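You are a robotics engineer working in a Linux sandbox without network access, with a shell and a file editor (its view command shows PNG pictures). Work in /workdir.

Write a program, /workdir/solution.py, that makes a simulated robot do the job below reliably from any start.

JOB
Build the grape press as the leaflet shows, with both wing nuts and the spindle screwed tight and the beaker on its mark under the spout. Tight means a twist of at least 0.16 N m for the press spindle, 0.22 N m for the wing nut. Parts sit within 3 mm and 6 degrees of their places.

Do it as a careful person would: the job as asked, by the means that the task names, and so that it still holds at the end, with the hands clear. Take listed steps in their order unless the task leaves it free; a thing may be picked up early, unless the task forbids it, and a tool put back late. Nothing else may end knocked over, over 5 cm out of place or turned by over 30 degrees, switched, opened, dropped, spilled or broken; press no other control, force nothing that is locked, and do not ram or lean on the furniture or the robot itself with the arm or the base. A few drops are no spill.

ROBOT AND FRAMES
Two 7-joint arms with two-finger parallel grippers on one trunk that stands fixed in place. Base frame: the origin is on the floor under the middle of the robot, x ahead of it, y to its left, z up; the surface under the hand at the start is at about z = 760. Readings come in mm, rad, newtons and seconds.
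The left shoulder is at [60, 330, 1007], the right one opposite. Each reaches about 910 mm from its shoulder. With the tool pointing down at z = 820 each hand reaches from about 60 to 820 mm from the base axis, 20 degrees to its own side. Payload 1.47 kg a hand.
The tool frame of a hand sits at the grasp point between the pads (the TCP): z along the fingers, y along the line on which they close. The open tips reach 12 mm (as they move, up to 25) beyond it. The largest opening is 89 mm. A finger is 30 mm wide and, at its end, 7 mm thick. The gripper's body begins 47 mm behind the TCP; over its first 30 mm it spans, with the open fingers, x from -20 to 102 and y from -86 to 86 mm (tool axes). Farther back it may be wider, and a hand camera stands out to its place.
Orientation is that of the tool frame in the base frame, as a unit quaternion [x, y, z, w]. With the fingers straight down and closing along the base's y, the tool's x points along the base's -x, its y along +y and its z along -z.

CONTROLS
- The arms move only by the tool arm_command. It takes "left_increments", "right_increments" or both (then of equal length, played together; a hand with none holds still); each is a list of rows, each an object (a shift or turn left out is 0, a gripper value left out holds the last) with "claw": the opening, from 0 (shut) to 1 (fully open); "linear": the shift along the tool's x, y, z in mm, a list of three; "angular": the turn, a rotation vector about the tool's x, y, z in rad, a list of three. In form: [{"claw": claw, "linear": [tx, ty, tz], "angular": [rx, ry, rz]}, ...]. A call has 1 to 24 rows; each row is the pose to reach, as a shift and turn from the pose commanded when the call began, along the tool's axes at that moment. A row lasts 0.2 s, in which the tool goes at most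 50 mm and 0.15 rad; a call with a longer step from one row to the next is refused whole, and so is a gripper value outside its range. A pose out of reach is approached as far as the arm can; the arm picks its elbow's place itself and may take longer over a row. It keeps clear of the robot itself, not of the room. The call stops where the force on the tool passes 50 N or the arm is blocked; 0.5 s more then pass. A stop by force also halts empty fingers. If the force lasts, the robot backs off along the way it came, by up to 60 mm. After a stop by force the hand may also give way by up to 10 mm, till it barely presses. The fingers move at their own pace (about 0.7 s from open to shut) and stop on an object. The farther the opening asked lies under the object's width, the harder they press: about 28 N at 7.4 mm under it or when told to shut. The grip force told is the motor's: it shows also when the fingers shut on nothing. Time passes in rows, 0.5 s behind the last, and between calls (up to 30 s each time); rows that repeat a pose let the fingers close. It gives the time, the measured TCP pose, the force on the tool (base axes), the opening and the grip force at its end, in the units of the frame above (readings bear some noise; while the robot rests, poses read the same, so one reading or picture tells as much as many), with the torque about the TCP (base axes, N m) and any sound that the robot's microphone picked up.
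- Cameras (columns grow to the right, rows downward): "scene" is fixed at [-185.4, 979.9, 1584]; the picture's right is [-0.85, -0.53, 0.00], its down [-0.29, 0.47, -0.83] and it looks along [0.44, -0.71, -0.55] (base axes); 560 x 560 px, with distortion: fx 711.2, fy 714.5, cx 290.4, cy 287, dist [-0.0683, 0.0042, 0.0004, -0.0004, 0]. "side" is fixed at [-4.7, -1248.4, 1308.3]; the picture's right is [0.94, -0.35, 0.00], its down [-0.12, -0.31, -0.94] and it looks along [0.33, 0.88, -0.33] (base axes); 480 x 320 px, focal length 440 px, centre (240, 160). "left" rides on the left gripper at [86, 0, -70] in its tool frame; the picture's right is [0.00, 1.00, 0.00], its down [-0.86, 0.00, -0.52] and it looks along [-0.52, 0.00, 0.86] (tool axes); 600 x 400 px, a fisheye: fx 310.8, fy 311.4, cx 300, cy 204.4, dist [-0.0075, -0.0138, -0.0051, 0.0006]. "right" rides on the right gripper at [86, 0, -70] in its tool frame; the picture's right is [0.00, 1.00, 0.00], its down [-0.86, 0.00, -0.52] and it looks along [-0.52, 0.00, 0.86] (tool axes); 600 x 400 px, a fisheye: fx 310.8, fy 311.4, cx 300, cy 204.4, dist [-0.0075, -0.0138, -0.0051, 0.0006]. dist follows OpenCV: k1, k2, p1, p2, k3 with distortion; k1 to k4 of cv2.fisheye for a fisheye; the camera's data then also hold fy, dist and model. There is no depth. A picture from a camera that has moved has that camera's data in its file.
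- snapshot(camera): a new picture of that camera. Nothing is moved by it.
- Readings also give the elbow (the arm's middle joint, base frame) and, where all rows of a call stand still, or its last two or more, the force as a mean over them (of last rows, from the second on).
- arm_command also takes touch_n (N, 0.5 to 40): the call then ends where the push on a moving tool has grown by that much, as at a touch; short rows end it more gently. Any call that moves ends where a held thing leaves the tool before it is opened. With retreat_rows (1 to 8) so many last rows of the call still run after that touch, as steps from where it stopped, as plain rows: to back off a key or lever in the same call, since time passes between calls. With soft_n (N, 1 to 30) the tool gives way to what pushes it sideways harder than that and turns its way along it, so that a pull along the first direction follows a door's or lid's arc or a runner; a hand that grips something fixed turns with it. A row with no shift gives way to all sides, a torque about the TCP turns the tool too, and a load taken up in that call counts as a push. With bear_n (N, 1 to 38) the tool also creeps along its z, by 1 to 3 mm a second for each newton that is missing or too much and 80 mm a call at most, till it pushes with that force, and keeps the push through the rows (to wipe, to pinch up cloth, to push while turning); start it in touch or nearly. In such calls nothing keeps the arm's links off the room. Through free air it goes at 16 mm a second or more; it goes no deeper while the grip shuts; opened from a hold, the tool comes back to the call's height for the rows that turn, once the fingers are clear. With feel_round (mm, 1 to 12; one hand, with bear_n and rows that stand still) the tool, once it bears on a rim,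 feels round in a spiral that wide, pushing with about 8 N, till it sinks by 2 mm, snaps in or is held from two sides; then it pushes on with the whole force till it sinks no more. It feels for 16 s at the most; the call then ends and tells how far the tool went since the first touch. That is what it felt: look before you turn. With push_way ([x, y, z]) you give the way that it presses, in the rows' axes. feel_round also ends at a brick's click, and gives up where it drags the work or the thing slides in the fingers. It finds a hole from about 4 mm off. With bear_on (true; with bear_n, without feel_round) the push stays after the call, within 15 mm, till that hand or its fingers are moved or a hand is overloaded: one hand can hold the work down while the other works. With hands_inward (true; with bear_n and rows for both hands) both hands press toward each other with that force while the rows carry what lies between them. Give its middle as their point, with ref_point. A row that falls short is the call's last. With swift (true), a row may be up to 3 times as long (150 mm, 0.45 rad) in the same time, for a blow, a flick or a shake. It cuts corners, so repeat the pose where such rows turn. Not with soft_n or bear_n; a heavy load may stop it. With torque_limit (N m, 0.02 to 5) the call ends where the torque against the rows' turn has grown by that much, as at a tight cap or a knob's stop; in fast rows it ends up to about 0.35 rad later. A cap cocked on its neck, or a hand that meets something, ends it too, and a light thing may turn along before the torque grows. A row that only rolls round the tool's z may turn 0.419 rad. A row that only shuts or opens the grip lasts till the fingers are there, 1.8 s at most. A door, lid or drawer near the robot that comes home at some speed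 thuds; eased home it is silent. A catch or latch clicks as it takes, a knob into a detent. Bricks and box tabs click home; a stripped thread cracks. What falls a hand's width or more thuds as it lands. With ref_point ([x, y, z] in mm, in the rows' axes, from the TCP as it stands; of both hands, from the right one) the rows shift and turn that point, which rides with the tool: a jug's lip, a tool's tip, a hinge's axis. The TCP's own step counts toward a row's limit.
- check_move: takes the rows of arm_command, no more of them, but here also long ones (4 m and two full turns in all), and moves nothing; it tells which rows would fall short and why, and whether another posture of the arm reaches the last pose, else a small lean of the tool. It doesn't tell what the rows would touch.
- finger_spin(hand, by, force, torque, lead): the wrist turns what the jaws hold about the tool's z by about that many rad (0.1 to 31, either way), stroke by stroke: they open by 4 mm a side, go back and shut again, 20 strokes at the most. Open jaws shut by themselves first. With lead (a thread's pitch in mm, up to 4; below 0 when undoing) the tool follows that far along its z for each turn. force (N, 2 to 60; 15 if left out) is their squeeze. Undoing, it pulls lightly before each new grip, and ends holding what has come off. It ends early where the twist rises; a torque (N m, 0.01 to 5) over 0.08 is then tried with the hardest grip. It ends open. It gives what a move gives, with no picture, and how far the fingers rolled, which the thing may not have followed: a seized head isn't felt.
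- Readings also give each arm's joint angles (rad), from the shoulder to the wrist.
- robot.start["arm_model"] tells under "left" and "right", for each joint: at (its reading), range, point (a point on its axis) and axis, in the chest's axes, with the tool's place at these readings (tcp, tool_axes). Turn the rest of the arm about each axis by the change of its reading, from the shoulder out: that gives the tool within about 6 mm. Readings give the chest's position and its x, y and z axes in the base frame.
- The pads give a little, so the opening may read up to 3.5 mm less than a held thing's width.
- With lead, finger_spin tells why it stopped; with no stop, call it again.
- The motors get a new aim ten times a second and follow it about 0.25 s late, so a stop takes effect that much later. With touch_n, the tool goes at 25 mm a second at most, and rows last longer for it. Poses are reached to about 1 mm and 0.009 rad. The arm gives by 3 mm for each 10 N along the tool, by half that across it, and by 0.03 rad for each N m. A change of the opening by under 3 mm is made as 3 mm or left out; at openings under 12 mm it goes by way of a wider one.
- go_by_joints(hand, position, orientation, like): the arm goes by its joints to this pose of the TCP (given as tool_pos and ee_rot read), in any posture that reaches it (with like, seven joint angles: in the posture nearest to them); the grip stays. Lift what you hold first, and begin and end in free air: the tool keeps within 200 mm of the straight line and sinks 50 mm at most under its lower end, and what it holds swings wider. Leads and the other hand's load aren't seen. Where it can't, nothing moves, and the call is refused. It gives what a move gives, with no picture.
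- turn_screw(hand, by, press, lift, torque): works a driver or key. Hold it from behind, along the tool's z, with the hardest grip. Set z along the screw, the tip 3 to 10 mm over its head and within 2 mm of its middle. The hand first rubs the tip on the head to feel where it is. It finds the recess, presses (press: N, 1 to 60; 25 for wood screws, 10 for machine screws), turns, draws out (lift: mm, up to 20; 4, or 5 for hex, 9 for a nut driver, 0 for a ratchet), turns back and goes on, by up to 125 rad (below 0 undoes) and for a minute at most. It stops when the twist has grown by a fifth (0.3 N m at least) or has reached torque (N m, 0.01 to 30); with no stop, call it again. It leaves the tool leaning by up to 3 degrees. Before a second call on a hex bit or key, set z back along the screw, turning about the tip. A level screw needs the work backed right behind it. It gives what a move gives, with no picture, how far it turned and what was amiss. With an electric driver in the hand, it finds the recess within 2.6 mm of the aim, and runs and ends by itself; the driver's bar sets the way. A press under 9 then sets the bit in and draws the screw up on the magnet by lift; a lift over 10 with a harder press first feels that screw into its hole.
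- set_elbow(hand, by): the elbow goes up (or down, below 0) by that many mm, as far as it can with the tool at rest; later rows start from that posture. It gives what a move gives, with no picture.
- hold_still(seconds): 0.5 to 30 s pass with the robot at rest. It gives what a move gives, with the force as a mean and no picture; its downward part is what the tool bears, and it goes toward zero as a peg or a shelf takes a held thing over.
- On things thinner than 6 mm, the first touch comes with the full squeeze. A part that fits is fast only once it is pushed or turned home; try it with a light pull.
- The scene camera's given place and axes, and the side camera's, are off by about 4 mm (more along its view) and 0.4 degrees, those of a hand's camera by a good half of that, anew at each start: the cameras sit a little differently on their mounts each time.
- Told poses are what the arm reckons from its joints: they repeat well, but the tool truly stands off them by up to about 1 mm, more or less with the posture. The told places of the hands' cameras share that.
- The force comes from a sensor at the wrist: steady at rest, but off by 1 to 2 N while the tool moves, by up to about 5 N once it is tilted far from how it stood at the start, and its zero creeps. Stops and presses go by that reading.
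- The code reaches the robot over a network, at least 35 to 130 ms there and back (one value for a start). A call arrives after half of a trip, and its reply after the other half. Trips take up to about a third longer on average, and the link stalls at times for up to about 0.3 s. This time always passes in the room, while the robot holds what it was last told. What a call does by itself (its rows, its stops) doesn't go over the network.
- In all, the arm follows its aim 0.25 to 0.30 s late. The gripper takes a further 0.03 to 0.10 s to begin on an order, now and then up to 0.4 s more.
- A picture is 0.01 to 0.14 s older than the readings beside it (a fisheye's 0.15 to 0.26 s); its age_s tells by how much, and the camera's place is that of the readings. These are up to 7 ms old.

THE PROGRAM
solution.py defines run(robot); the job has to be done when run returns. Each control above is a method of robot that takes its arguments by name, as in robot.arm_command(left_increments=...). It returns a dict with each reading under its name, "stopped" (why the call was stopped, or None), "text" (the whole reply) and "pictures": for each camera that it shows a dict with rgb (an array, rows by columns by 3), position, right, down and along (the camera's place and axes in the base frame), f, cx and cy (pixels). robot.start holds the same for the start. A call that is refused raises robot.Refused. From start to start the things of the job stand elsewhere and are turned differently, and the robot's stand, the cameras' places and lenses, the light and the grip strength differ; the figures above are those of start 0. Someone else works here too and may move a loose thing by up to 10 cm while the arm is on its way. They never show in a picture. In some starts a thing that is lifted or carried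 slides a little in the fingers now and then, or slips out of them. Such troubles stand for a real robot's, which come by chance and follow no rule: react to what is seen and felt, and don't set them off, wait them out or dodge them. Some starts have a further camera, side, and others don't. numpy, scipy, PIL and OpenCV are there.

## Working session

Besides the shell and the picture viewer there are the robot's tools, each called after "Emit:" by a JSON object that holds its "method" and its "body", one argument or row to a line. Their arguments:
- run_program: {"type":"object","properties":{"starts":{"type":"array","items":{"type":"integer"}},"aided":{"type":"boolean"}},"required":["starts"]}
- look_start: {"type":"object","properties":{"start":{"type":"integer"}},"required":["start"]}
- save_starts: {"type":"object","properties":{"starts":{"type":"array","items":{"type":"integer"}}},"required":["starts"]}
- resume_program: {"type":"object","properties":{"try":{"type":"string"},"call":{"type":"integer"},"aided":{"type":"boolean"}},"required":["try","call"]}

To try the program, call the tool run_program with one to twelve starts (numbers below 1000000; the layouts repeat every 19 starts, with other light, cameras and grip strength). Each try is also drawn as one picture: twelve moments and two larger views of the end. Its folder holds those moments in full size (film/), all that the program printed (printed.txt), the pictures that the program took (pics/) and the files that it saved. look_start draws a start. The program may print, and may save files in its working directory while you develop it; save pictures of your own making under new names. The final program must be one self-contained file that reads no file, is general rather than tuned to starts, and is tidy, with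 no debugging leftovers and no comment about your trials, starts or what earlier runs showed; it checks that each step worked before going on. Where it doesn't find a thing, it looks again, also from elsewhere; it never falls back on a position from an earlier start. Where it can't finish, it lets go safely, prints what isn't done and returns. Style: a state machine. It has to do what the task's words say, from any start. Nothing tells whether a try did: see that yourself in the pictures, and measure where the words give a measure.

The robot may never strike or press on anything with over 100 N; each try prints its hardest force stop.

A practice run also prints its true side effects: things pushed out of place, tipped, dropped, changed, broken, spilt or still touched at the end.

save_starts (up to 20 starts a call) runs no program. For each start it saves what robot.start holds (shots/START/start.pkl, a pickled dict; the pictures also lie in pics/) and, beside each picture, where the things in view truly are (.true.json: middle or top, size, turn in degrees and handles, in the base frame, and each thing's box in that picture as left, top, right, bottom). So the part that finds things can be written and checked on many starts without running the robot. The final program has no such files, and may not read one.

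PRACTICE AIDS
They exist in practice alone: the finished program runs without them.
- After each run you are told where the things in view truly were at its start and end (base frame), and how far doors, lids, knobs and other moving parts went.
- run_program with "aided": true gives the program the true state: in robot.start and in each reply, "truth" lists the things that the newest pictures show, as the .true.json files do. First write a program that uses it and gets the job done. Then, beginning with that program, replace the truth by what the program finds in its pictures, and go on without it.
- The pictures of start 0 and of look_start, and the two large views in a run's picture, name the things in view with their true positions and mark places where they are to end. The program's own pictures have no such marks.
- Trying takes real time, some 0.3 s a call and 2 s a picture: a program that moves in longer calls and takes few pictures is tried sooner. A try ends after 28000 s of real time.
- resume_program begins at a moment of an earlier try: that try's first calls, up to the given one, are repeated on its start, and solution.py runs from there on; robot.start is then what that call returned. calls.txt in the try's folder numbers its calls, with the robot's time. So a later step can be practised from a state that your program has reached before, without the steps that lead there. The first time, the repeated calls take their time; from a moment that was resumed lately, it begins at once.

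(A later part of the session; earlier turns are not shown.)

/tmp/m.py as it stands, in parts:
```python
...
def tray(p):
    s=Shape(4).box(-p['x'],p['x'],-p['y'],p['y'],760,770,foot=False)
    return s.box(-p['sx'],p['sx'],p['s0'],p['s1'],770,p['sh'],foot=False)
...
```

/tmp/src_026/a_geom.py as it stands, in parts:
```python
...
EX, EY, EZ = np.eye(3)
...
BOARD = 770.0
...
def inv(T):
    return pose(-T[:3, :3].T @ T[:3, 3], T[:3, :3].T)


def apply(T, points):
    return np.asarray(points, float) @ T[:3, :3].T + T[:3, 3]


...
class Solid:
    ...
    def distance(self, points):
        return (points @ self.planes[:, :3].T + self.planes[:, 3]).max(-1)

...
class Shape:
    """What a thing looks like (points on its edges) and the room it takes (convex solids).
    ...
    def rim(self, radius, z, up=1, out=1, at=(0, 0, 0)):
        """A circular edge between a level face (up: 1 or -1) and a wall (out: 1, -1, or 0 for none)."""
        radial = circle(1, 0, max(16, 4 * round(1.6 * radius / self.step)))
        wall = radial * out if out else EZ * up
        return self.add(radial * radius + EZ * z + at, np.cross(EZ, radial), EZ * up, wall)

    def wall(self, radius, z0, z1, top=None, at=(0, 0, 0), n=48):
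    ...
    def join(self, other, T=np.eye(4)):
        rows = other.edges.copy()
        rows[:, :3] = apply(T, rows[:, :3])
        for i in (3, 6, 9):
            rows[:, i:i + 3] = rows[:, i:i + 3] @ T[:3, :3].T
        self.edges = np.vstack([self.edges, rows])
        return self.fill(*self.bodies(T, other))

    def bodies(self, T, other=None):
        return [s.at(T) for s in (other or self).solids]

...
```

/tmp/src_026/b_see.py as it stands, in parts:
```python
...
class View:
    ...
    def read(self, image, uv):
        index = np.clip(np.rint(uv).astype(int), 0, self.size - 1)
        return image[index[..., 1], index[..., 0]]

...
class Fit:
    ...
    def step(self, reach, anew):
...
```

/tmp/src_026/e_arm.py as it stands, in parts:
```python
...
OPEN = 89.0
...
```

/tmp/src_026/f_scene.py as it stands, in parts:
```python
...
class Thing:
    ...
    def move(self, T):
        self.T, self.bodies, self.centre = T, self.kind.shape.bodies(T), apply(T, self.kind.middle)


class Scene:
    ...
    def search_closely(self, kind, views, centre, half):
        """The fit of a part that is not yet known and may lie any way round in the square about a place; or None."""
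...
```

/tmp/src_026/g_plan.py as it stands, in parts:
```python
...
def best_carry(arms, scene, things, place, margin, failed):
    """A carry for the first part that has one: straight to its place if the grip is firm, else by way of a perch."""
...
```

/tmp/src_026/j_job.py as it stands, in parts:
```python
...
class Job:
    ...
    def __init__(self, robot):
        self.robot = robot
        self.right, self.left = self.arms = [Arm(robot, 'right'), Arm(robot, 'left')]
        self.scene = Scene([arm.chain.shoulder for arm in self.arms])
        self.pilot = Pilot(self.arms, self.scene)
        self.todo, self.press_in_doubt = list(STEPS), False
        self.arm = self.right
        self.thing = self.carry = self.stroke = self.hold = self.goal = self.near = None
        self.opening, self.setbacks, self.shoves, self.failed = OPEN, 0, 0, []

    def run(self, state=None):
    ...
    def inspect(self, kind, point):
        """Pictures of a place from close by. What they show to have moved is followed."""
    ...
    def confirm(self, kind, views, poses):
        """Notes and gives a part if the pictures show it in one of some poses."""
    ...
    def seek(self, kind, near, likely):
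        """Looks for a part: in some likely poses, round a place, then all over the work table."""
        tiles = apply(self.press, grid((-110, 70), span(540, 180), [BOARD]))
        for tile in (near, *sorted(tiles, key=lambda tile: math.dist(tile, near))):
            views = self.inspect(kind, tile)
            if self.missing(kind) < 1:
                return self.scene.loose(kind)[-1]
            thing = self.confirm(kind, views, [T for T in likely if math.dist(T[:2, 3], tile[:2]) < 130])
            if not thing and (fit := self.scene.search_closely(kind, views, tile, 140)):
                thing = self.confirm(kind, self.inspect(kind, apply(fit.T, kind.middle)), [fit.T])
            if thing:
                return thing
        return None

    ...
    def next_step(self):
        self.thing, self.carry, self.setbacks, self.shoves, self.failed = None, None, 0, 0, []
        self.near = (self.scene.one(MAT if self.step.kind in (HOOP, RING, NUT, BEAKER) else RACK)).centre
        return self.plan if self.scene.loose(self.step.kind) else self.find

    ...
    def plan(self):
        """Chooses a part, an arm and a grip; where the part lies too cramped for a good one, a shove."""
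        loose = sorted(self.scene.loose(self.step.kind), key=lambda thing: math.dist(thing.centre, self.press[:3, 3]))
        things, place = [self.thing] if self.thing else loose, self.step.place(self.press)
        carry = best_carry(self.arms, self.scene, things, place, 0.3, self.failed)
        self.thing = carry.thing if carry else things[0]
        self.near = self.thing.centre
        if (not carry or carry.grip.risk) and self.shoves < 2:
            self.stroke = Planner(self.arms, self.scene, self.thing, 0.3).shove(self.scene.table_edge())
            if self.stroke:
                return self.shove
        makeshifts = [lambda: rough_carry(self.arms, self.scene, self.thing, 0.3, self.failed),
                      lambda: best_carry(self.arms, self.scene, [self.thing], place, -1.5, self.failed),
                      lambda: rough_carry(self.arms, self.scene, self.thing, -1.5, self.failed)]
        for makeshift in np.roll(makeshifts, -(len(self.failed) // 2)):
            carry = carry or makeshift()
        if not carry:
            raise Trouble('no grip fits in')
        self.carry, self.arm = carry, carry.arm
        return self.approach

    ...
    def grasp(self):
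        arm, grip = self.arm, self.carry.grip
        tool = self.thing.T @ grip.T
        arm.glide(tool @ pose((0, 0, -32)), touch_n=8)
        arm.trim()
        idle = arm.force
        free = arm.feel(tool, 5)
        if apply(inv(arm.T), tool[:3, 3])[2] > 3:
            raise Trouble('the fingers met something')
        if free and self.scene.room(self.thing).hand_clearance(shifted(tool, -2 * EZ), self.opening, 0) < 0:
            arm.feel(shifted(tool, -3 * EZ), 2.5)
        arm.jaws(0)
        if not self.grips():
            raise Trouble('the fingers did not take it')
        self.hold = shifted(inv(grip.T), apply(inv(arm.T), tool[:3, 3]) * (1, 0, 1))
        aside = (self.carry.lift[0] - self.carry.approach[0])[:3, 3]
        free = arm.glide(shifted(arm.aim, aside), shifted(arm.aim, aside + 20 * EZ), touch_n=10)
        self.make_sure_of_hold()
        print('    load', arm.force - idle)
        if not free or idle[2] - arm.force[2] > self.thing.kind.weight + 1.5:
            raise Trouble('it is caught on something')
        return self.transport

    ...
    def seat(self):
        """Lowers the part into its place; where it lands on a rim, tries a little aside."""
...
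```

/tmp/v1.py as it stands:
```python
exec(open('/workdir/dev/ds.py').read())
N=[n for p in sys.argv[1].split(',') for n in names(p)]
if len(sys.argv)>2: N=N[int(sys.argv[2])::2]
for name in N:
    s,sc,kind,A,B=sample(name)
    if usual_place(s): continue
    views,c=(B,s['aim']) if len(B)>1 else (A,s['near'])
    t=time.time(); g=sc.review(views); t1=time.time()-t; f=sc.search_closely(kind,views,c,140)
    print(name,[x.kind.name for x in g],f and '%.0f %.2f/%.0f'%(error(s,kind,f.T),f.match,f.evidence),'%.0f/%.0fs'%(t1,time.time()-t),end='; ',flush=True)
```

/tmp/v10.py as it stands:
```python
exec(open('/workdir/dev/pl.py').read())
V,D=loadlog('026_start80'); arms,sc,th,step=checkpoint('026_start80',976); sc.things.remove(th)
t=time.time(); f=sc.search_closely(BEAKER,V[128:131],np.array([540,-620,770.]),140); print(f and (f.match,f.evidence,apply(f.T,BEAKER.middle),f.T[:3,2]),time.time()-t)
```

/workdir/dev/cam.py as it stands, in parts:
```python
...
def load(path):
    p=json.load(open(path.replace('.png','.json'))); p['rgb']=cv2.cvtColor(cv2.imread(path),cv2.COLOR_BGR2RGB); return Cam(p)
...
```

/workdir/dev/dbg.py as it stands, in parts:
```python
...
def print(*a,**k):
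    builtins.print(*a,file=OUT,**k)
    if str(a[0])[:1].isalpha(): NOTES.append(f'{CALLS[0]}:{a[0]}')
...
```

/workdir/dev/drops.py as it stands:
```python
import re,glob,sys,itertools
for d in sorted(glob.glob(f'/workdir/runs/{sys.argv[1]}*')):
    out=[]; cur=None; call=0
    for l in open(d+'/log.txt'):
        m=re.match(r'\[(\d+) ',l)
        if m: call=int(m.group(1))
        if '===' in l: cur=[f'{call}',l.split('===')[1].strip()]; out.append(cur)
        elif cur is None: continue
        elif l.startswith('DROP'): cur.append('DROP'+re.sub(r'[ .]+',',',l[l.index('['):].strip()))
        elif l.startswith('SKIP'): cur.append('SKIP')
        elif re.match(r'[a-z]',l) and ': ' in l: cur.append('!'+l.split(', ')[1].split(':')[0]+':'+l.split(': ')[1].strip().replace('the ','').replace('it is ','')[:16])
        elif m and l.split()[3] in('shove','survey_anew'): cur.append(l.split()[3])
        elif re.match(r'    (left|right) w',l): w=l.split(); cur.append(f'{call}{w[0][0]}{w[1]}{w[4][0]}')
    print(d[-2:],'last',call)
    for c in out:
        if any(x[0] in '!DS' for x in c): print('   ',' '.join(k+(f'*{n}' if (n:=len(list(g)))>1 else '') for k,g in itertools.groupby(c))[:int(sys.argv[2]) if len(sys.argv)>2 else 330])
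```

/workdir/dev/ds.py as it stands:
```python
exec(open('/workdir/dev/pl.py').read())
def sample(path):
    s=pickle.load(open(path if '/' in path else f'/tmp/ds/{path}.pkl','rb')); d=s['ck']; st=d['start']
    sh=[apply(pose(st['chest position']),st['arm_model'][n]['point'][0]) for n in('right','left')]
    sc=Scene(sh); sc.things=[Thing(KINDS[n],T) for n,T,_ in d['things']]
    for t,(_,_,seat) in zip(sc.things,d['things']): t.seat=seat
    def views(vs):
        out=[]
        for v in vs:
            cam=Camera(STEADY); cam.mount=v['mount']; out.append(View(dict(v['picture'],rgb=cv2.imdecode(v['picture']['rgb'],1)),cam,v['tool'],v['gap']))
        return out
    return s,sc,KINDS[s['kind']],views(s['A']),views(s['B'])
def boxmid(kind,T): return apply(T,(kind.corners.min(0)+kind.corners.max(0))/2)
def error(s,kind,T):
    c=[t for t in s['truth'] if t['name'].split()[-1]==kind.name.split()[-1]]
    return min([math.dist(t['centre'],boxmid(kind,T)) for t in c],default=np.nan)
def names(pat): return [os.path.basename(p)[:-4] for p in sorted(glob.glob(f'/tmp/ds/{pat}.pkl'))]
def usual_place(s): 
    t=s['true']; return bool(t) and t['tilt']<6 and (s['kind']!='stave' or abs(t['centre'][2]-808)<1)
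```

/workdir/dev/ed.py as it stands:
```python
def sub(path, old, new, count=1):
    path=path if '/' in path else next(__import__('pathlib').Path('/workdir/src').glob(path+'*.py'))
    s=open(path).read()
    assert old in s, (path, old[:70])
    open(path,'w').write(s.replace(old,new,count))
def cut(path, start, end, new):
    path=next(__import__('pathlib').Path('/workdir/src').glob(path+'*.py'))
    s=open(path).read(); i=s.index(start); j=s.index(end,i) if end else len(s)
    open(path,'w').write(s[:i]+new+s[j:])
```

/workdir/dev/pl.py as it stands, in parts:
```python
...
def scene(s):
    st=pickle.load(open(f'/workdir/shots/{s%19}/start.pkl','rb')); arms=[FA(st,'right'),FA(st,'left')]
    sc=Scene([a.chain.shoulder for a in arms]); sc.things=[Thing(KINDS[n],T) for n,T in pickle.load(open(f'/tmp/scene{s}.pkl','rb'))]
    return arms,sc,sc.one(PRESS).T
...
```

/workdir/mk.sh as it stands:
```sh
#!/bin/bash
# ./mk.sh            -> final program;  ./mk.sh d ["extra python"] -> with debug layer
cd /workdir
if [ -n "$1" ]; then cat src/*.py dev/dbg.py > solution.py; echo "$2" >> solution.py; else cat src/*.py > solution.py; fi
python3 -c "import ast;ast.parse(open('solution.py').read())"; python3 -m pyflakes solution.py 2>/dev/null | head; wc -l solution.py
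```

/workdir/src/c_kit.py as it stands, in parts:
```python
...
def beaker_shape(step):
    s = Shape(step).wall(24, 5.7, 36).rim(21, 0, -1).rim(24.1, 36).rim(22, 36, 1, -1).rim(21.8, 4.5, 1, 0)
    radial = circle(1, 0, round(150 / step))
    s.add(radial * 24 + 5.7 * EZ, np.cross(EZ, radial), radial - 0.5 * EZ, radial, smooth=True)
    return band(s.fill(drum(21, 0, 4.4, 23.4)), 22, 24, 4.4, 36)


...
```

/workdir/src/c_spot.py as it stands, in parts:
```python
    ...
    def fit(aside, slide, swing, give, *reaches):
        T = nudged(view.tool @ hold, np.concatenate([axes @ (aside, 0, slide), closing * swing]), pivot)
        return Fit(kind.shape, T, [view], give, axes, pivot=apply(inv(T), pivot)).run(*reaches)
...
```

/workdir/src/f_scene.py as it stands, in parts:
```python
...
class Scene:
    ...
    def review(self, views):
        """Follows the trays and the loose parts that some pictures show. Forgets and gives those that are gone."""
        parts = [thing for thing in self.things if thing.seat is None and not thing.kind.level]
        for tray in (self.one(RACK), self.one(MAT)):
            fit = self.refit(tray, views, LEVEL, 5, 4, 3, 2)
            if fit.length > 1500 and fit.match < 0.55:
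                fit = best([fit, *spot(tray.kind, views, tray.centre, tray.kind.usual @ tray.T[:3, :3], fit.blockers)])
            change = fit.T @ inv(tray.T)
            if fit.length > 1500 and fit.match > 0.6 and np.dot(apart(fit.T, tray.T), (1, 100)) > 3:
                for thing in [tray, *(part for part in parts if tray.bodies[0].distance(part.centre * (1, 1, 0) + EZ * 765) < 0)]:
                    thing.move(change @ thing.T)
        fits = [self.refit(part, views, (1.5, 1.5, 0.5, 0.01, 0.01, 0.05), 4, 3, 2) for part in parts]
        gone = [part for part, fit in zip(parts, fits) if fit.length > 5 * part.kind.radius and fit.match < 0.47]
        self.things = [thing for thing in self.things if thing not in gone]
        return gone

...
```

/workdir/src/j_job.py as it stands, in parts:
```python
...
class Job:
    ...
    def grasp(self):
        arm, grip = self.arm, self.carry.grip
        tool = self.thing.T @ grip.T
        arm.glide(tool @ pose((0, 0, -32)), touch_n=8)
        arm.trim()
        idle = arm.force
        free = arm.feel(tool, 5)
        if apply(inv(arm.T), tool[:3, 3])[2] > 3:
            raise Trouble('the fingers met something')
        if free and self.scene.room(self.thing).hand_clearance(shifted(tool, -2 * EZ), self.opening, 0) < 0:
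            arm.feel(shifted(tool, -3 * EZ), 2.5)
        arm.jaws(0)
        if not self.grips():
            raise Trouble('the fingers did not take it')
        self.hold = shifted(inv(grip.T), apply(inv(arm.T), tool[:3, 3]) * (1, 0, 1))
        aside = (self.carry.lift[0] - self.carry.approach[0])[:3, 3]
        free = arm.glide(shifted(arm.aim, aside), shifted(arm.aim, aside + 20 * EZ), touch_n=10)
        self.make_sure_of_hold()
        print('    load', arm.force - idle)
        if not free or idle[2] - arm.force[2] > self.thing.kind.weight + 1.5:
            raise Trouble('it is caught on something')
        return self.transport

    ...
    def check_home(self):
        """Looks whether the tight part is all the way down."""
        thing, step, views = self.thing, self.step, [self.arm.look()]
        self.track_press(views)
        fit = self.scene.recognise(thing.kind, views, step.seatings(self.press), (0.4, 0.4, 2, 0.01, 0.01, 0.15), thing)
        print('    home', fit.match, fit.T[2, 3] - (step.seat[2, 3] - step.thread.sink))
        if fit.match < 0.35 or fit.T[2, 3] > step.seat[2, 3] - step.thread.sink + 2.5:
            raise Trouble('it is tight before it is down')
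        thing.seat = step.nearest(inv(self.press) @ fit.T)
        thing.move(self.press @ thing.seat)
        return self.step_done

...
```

View /workdir/pics/a.png

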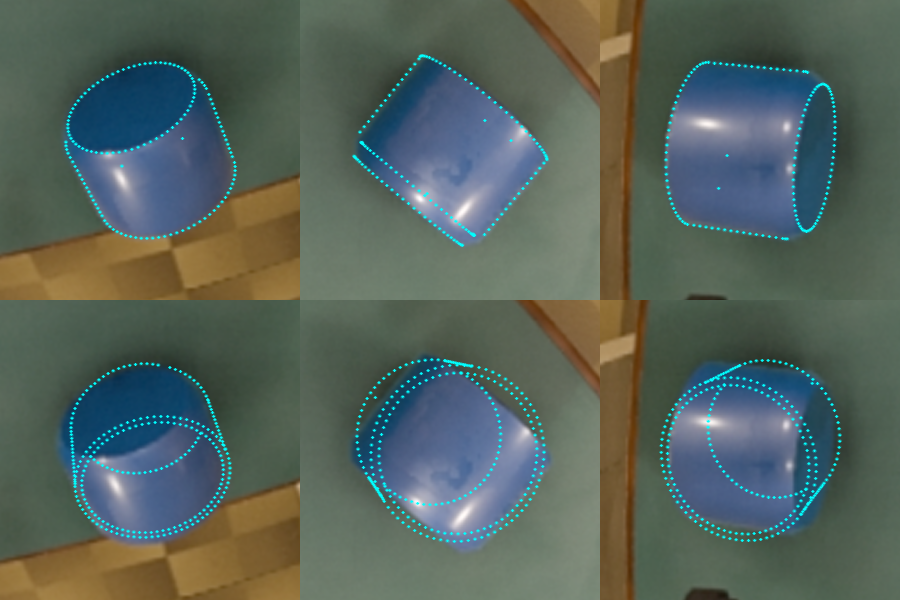

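```bash
cd /workdir; cat > /tmp/e2.py <<'EOF'
exec(open('/workdir/dev/ed.py').read())
sub('c_kit',"""    s = Shape(step).wall(24, 5.7, 36).rim(21, 0, -1).rim(24.1, 36).rim(22, 36, 1, -1).rim(21.8, 4.5, 1, 0)
""","""    s = Shape(step).wall(24, 5.7, 36).rim(21, 0, -1).rim(24.1, 36)
    if step < 3:
        s.rim(22, 36, 1, -1).rim(21.8, 4.5, 1, 0)
""")
EOF
python3 /tmp/e2.py;  OPENBLAS_NUM_THREADS=1 timeout -s INT 300 python3 /tmp/v10.py; ls /tmp/ds | head -20; python3 - <<'EOF'
import pickle,glob,collections
c=collections.defaultdict(list)
for p in sorted(glob.glob('/tmp/ds/*.pkl')): c[pickle.load(open(p,'rb'))['kind']].append(p[8:-4])
for k in c: print(k,','.join(c[k]) if k!='stave' else len(c[k]))
EOF
```

```text
(0.9117957573349192, 302.9189450117718, array([ 546.06, -686.6 ,  783.84]), array([ 0.08, -1.  , -0.03])) 5.856829404830933
71_00_stave.pkl
71_01_stave.pkl
71_02_hoop.pkl
71_03_ring.pkl
71_04_plunger.pkl
71_05_yoke.pkl
71_06_nut.pkl
71_07_nut.pkl
71_08_spindle.pkl
71_09_beaker.pkl
72_00_stave.pkl
72_01_stave.pkl
72_02_stave.pkl
72_03_stave.pkl
72_04_stave.pkl
72_05_stave.pkl
72_07_ring.pkl
72_09_yoke.pkl
72_10_nut.pkl
72_11_nut.pkl
stave 42
lower hoop 71_02_hoop,74_04_hoop,75_09_hoop,76_06_hoop,77_06_hoop,78_07_hoop,79_07_hoop
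top ring 71_03_ring,72_07_ring,74_05_ring,75_10_ring,76_07_ring,77_07_ring,78_08_ring,79_08_ring
plunger 71_04_plunger,74_06_plunger,75_11_plunger,76_08_plunger,77_08_plunger,78_09_plunger,79_09_plunger
yoke 71_05_yoke,72_09_yoke,74_07_yoke,75_12_yoke,76_09_yoke,77_09_yoke,79_10_yoke
wing nut 71_06_nut,71_07_nut,72_10_nut,72_11_nut,74_08_nut,74_09_nut,75_13_nut,75_14_nut,76_10_nut,76_11_nut,77_10_nut,77_11_nut,78_11_nut,78_12_nut,79_11_nut,79_12_nut
spindle 71_08_spindle,72_12_spindle,74_10_spindle,75_15_spindle,76_12_spindle,78_13_spindle,79_13_spindle
beaker 71_09_beaker,72_13_beaker,74_11_beaker,75_16_beaker,76_13_beaker,78_14_beaker,79_14_beaker
```

```bash
cd /workdir; export OPENBLAS_NUM_THREADS=1; (timeout -s INT 500 python3 /tmp/v1.py '*plunger,*spindle,*beaker' 0 > /tmp/o0 2>&1 &  timeout -s INT 500 python3 /tmp/v1.py '*plunger,*spindle,*beaker' 1 > /tmp/o1 2>&1; wait); cat /tmp/o0 /tmp/o1; echo; python3 dev/drops.py 023 300; python3 dev/drops.py 026 200 | grep -v DROP
```

```text
75_11_plunger [] 1 0.64/313 0/6s; 77_08_plunger [] 1 0.72/481 0/5s; 79_09_plunger [] 2 0.57/188 0/5s; 72_12_spindle [] nan 0.70/198 0/15s; 75_15_spindle [] nan 0.70/187 0/14s; 78_13_spindle [] nan 0.53/71 0/13s; 74_06_plunger [] None 0/6s; 76_08_plunger ['spindle'] 1 0.74/526 0/5s; 78_09_plunger [] 0 0.79/536 0/5s; 71_08_spindle [] nan 0.74/224 0/11s; 74_10_spindle [] nan 0.65/109 0/15s; 76_12_spindle [] None 0/14s; 79_13_spindle [] nan 0.63/129 0/15s; 
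31 last 872
32 last 749
33 last 757
    492 15 wing nut 492rw22P !align:it has left fing 522rw40P 553rw40f
34 last 736
35 last 753
    634 16 spindle 634lw52f !approach:not where it was 649lw52f
36 last 562
    306 10 lower hoop 306rw7f !grasp:fingers did not  330rw7f !grasp:fingers did not  351rw7f !grasp:fingers did not  383rw7P !grasp:fingers did not  405rw7P !grasp:fingers met some 425rw7P !grasp:fingers did not  456rw7f !grasp:fingers did not  478rw7f !grasp:fingers did not  500rw7f !grasp:fingers did
37 last 784
43 last 795
    672 16 spindle 672lw52f !approach:not where it was 689lw52f
45 last 809
    162 4 stave 162rw9f !transport:right arm was st 185lw9f
    636 15 wing nut 636rw40P !approach:not where it was 653rw22P 686rw40f !transport:right arm was st !plan:no grip fits in*9
46 last 791
    381 14 wing nut 381rw40f !approach:not where it was 397rw22P 430rw40f
48 last 825
58 last 797
70 last 1338
80 last 1204
81 last 1091
    498 11 top ring 498rw7f !transport:right arm was st 520rw7f
    568 13 yoke 568rw30f !approach:not where it was 586rw30f
    913 16 spindle 913lw52f !grasp:fingers met some 935lw52f !grasp:fingers met some 955lw52f !grasp:fingers met some 991lw52f
82 last 1325
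83 last 966
84 last 1270
    503 12 plunger 503rw24f !transport:right arm was st 528rw24f
85 last 1760
    260 5 stave 260rw9f !approach:not where it was 275rw9f
86 last 1556
    1034 16 spindle 1034lw52f !take_head:its head is not  !screw:thread does not *10 SKIP
87 last 1391
    467 10 lower hoop 467lw7f !check:it does not sit 
88 last 1219
```

```bash
cd /workdir; cat dev/lg.sh; bash dev/lg.sh 026_start81 880 1010 | cut -c1-190 | head -90
```

```text
#!/bin/bash
# lg.sh RUN from to : printed lines between call numbers, compacted
awk -v a=${2:-0} -v b=${3:-99999} '/^\[[0-9]+ /{n=substr($1,2)+0} n>=a&&n<=b' /workdir/runs/$1/log.txt | sed -E 's/ +/ /g; s/\[ /[/g; s/ \]/]/g; s/press press base/P/; s/array//g; s/ t[0-9]+ r[0-9]+\]/]/; s/-0\. /0 /g; s/ 0\. / 0 /g' | cut -c1-260 | awk '/^\[/{printf "\n%s",$0;next}{printf " |%s",$0}'; echo

[898] tighten  | shut 16.8 F[0.1 -0.1 0.1] |-0.05 -0.07 -0.09 -0.08 0.16 0.27 0.36 0.49 [911] check_home  | P v[138] m0.63 e656 d[-0.9 0.4 -0.1 0 0.1 -0.1] | rec wing nut v[138] m0.73 e61 d[
[913] next_step === 16 spindle
[913] plan  | left w52 c0.95/0.19 14>45 final [657. 125. 796.]
[913] approach  | rec spindle v[139] m0.41 e5 d[2.8 0.5 0 0 0. 0.]
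[919] grasp  | feel touch [-3.7 -6.1 27.] F[-1.4 0.4 1.1] |spindle, grasp: the fingers met something
[922] recover 
[924] find  | rec spindle v[140, 141, 142] m0.74 e211 d[0.6 0 -1.6 0 0.3 3.]
[935] plan  | left w52 c1.11/0.21 14>45 final [661. 126. 795.]
[935] approach  | rec spindle v[143] m0.79 e67 d[0.2 0 0.1 0 0 0.]
[939] grasp  | feel touch [-2.7 -5.6 22.] F[-1.6 0.6 1.1] |spindle, grasp: the fingers met something
[942] recover 
[944] find  | rec spindle v[144, 145, 146] m0.72 e206 d[-0.2 0.1 -0.7 0.1 0.6 -0.]
[955] plan  | left w52 c1.51/0.41 29>30 final [661. 126. 795.]
[955] approach  | rec spindle v[147] m0.66 e61 d[0.1 -0.1 0.1 0 0 0.]
[959] grasp  | feel touch [-6.2 -12.9 24.6] F[-0.5 -0.1 0.9] |spindle, grasp: the fingers met something
[962] recover 
[964] find_press_again  | P v[148, 149, 150] m0.71 e3893 d[-0.9 0.7 0 0.1 0 -0.1]
[978] find  | rec spindle v[151, 152, 153] m0.74 e213 d[-0.9 -0.2 -0.6 0 0.3 -0.2]
[991] plan  | left w52 c1.74/0.19 14>45 final [660. 126. 795.]
[991] approach  | rec spindle v[154] m0.77 e65 d[0.1 0.2 0.3 0 0 0.]
[995] grasp  | feel free [-0.3 0.4 -0.1] F[-0.3 1.7 1.9] | shut 51.4 F[-1.2 0.2 0.2] | load [0.4 0.4 -1.5]
[999] transport 
[1002] align  | hand spindle v155 m0.79 d[0.5 0 0.3 -0.2 0.1 0.3] | P v[155] m0.87 e770 d[2. 1.5 -0.2 0 0 0.9]
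[1004] seat  | feel free [-0.3 -0.5 2.1] F[-2. 1.3 2.7]
[1008] release 
[1010] check  | P v[156] m0.75 e1089 d[0.7 0 0.3 0 0 -0.2] | rec spindle v[156] m0.79 e69 d[0.6 0.2 -1.1 1.3 0.3 -0.] | off [0.5 0.3 0 1.1 0.4 -0.]
```

```bash
cd /workdir; cat > /tmp/e3.py <<'EOF'
exec(open('/workdir/dev/ed.py').read())
sub('j_',"""        carry = best_carry(self.arms, self.scene, things, place, 0.3, self.failed)
""","""        carry = self.bumped and best_carry(self.arms, self.scene, things, place, 2.5, self.failed)
        carry = carry or best_carry(self.arms, self.scene, things, place, 0.3, self.failed)
""")
sub('j_',"""        self.opening, self.setbacks, self.shoves, self.failed = OPEN, 0, 0, []
""","""        self.opening, self.setbacks, self.shoves, self.failed, self.bumped = OPEN, 0, 0, [], False
""")
sub('j_',"""        self.thing, self.carry, self.setbacks, self.shoves, self.failed = None, None, 0, 0, []
""","""        self.thing, self.carry, self.setbacks, self.shoves, self.failed, self.bumped = None, None, 0, 0, [], False
""")
sub('j_',"""        if apply(inv(arm.T), tool[:3, 3])[2] > 3:
            raise""","""        self.bumped = apply(inv(arm.T), tool[:3, 3])[2] > 3
        if self.bumped:
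            raise""")
sub('j_',"""                thing = self.confirm(kind, self.inspect(kind, apply(fit.T, kind.middle)), [fit.T])
""","""                views = self.inspect(kind, point := apply(fit.T, kind.middle))
                if better := self.scene.search_closely(kind, views, point, 25):
                    thing = self.confirm(kind, views, [fit.T, better.T])
""")
EOF
python3 /tmp/e3.py; sed -n '/def seek/,/return None/p' src/j_job.py
```

```text
    def seek(self, kind, near, likely):
        """Looks for a part: in some likely poses, round a place, then all over the work table."""
        tiles = apply(self.press, grid((-110, 70), span(540, 180), [BOARD]))
        for tile in (near, *sorted(tiles, key=lambda tile: math.dist(tile, near))):
            views = self.inspect(kind, tile)
            if self.missing(kind) < 1:
                return self.scene.loose(kind)[-1]
            thing = self.confirm(kind, views, [T for T in likely if math.dist(T[:2, 3], tile[:2]) < 130])
            if not thing and (fit := self.scene.search_closely(kind, views, tile, 140)):
                views = self.inspect(kind, point := apply(fit.T, kind.middle))
                if better := self.scene.search_closely(kind, views, point, 25):
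                    thing = self.confirm(kind, views, [fit.T, better.T])
            if thing:
                return thing
        return None
```

```bash
cd /workdir; cat > /tmp/e4.py <<'EOF'
exec(open('/workdir/dev/ed.py').read())
sub('j_',"""                views = self.inspect(kind, point := apply(fit.T, kind.middle))
                if better := self.scene.search_closely(kind, views, point, 25):
                    thing = self.confirm(kind, views, [fit.T, better.T])
""","""                thing = self.second_look(kind, fit.T)
""")
sub('j_',"""    def seek(self""","""    def second_look(self, kind, T):
        \"\"\"Notes and gives a part if new pictures, too, show it in a pose or close to it.\"\"\"
        views = self.inspect(kind, point := apply(T, kind.middle))
        if thing := self.confirm(kind, views, [T]):
            return thing
        fit = self.scene.search_closely(kind, views, point, 35)
        return fit and self.confirm(kind, views, [fit.T])

    def seek(self""")
sub('j_',"""        print('    load', arm.force - idle)
""","")
sub('j_',"""        print('    home', fit.match, fit.T[2, 3] - (step.seat[2, 3] - step.thread.sink))
""","")
sub('f_',"""                for thing in [tray, *(part for part in parts if tray.bodies[0].distance(part.centre * (1, 1, 0) + EZ * 765) < 0)]:
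                    thing.move(change @ thing.T)
""","""                riders = [part for part in parts if tray.bodies[0].distance(np.array([*part.centre[:2], BOARD - 5])) < 0]
                for thing in (tray, *riders):
                    thing.move(change @ thing.T)
""")
EOF
python3 /tmp/e4.py; ./mk.sh; awk 'length>120{print FILENAME": "FNR": "length}' src/*.py; grep -n "print(" src/*.py
```

```text
2322 solution.py
src/c_spot.py: 59: 124
src/c_spot.py: 88: 123
src/d_reach.py: 25: 125
src/f_scene.py: 131: 121
src/g_plan.py: 253: 122
src/g_plan.py: 255: 123
src/j_job.py: 449: 126
src/j_job.py:31:                print(f'{self.step.kind.name}, {state.__name__}: {trouble}')
src/j_job.py:471:            print('Not done:', ', '.join(step.kind.name for step in self.todo))
src/j_job.py:473:            print('The grape press is built.')
```

```bash
cd /workdir; ./mk.sh d
```

```text
2509 solution.py
```

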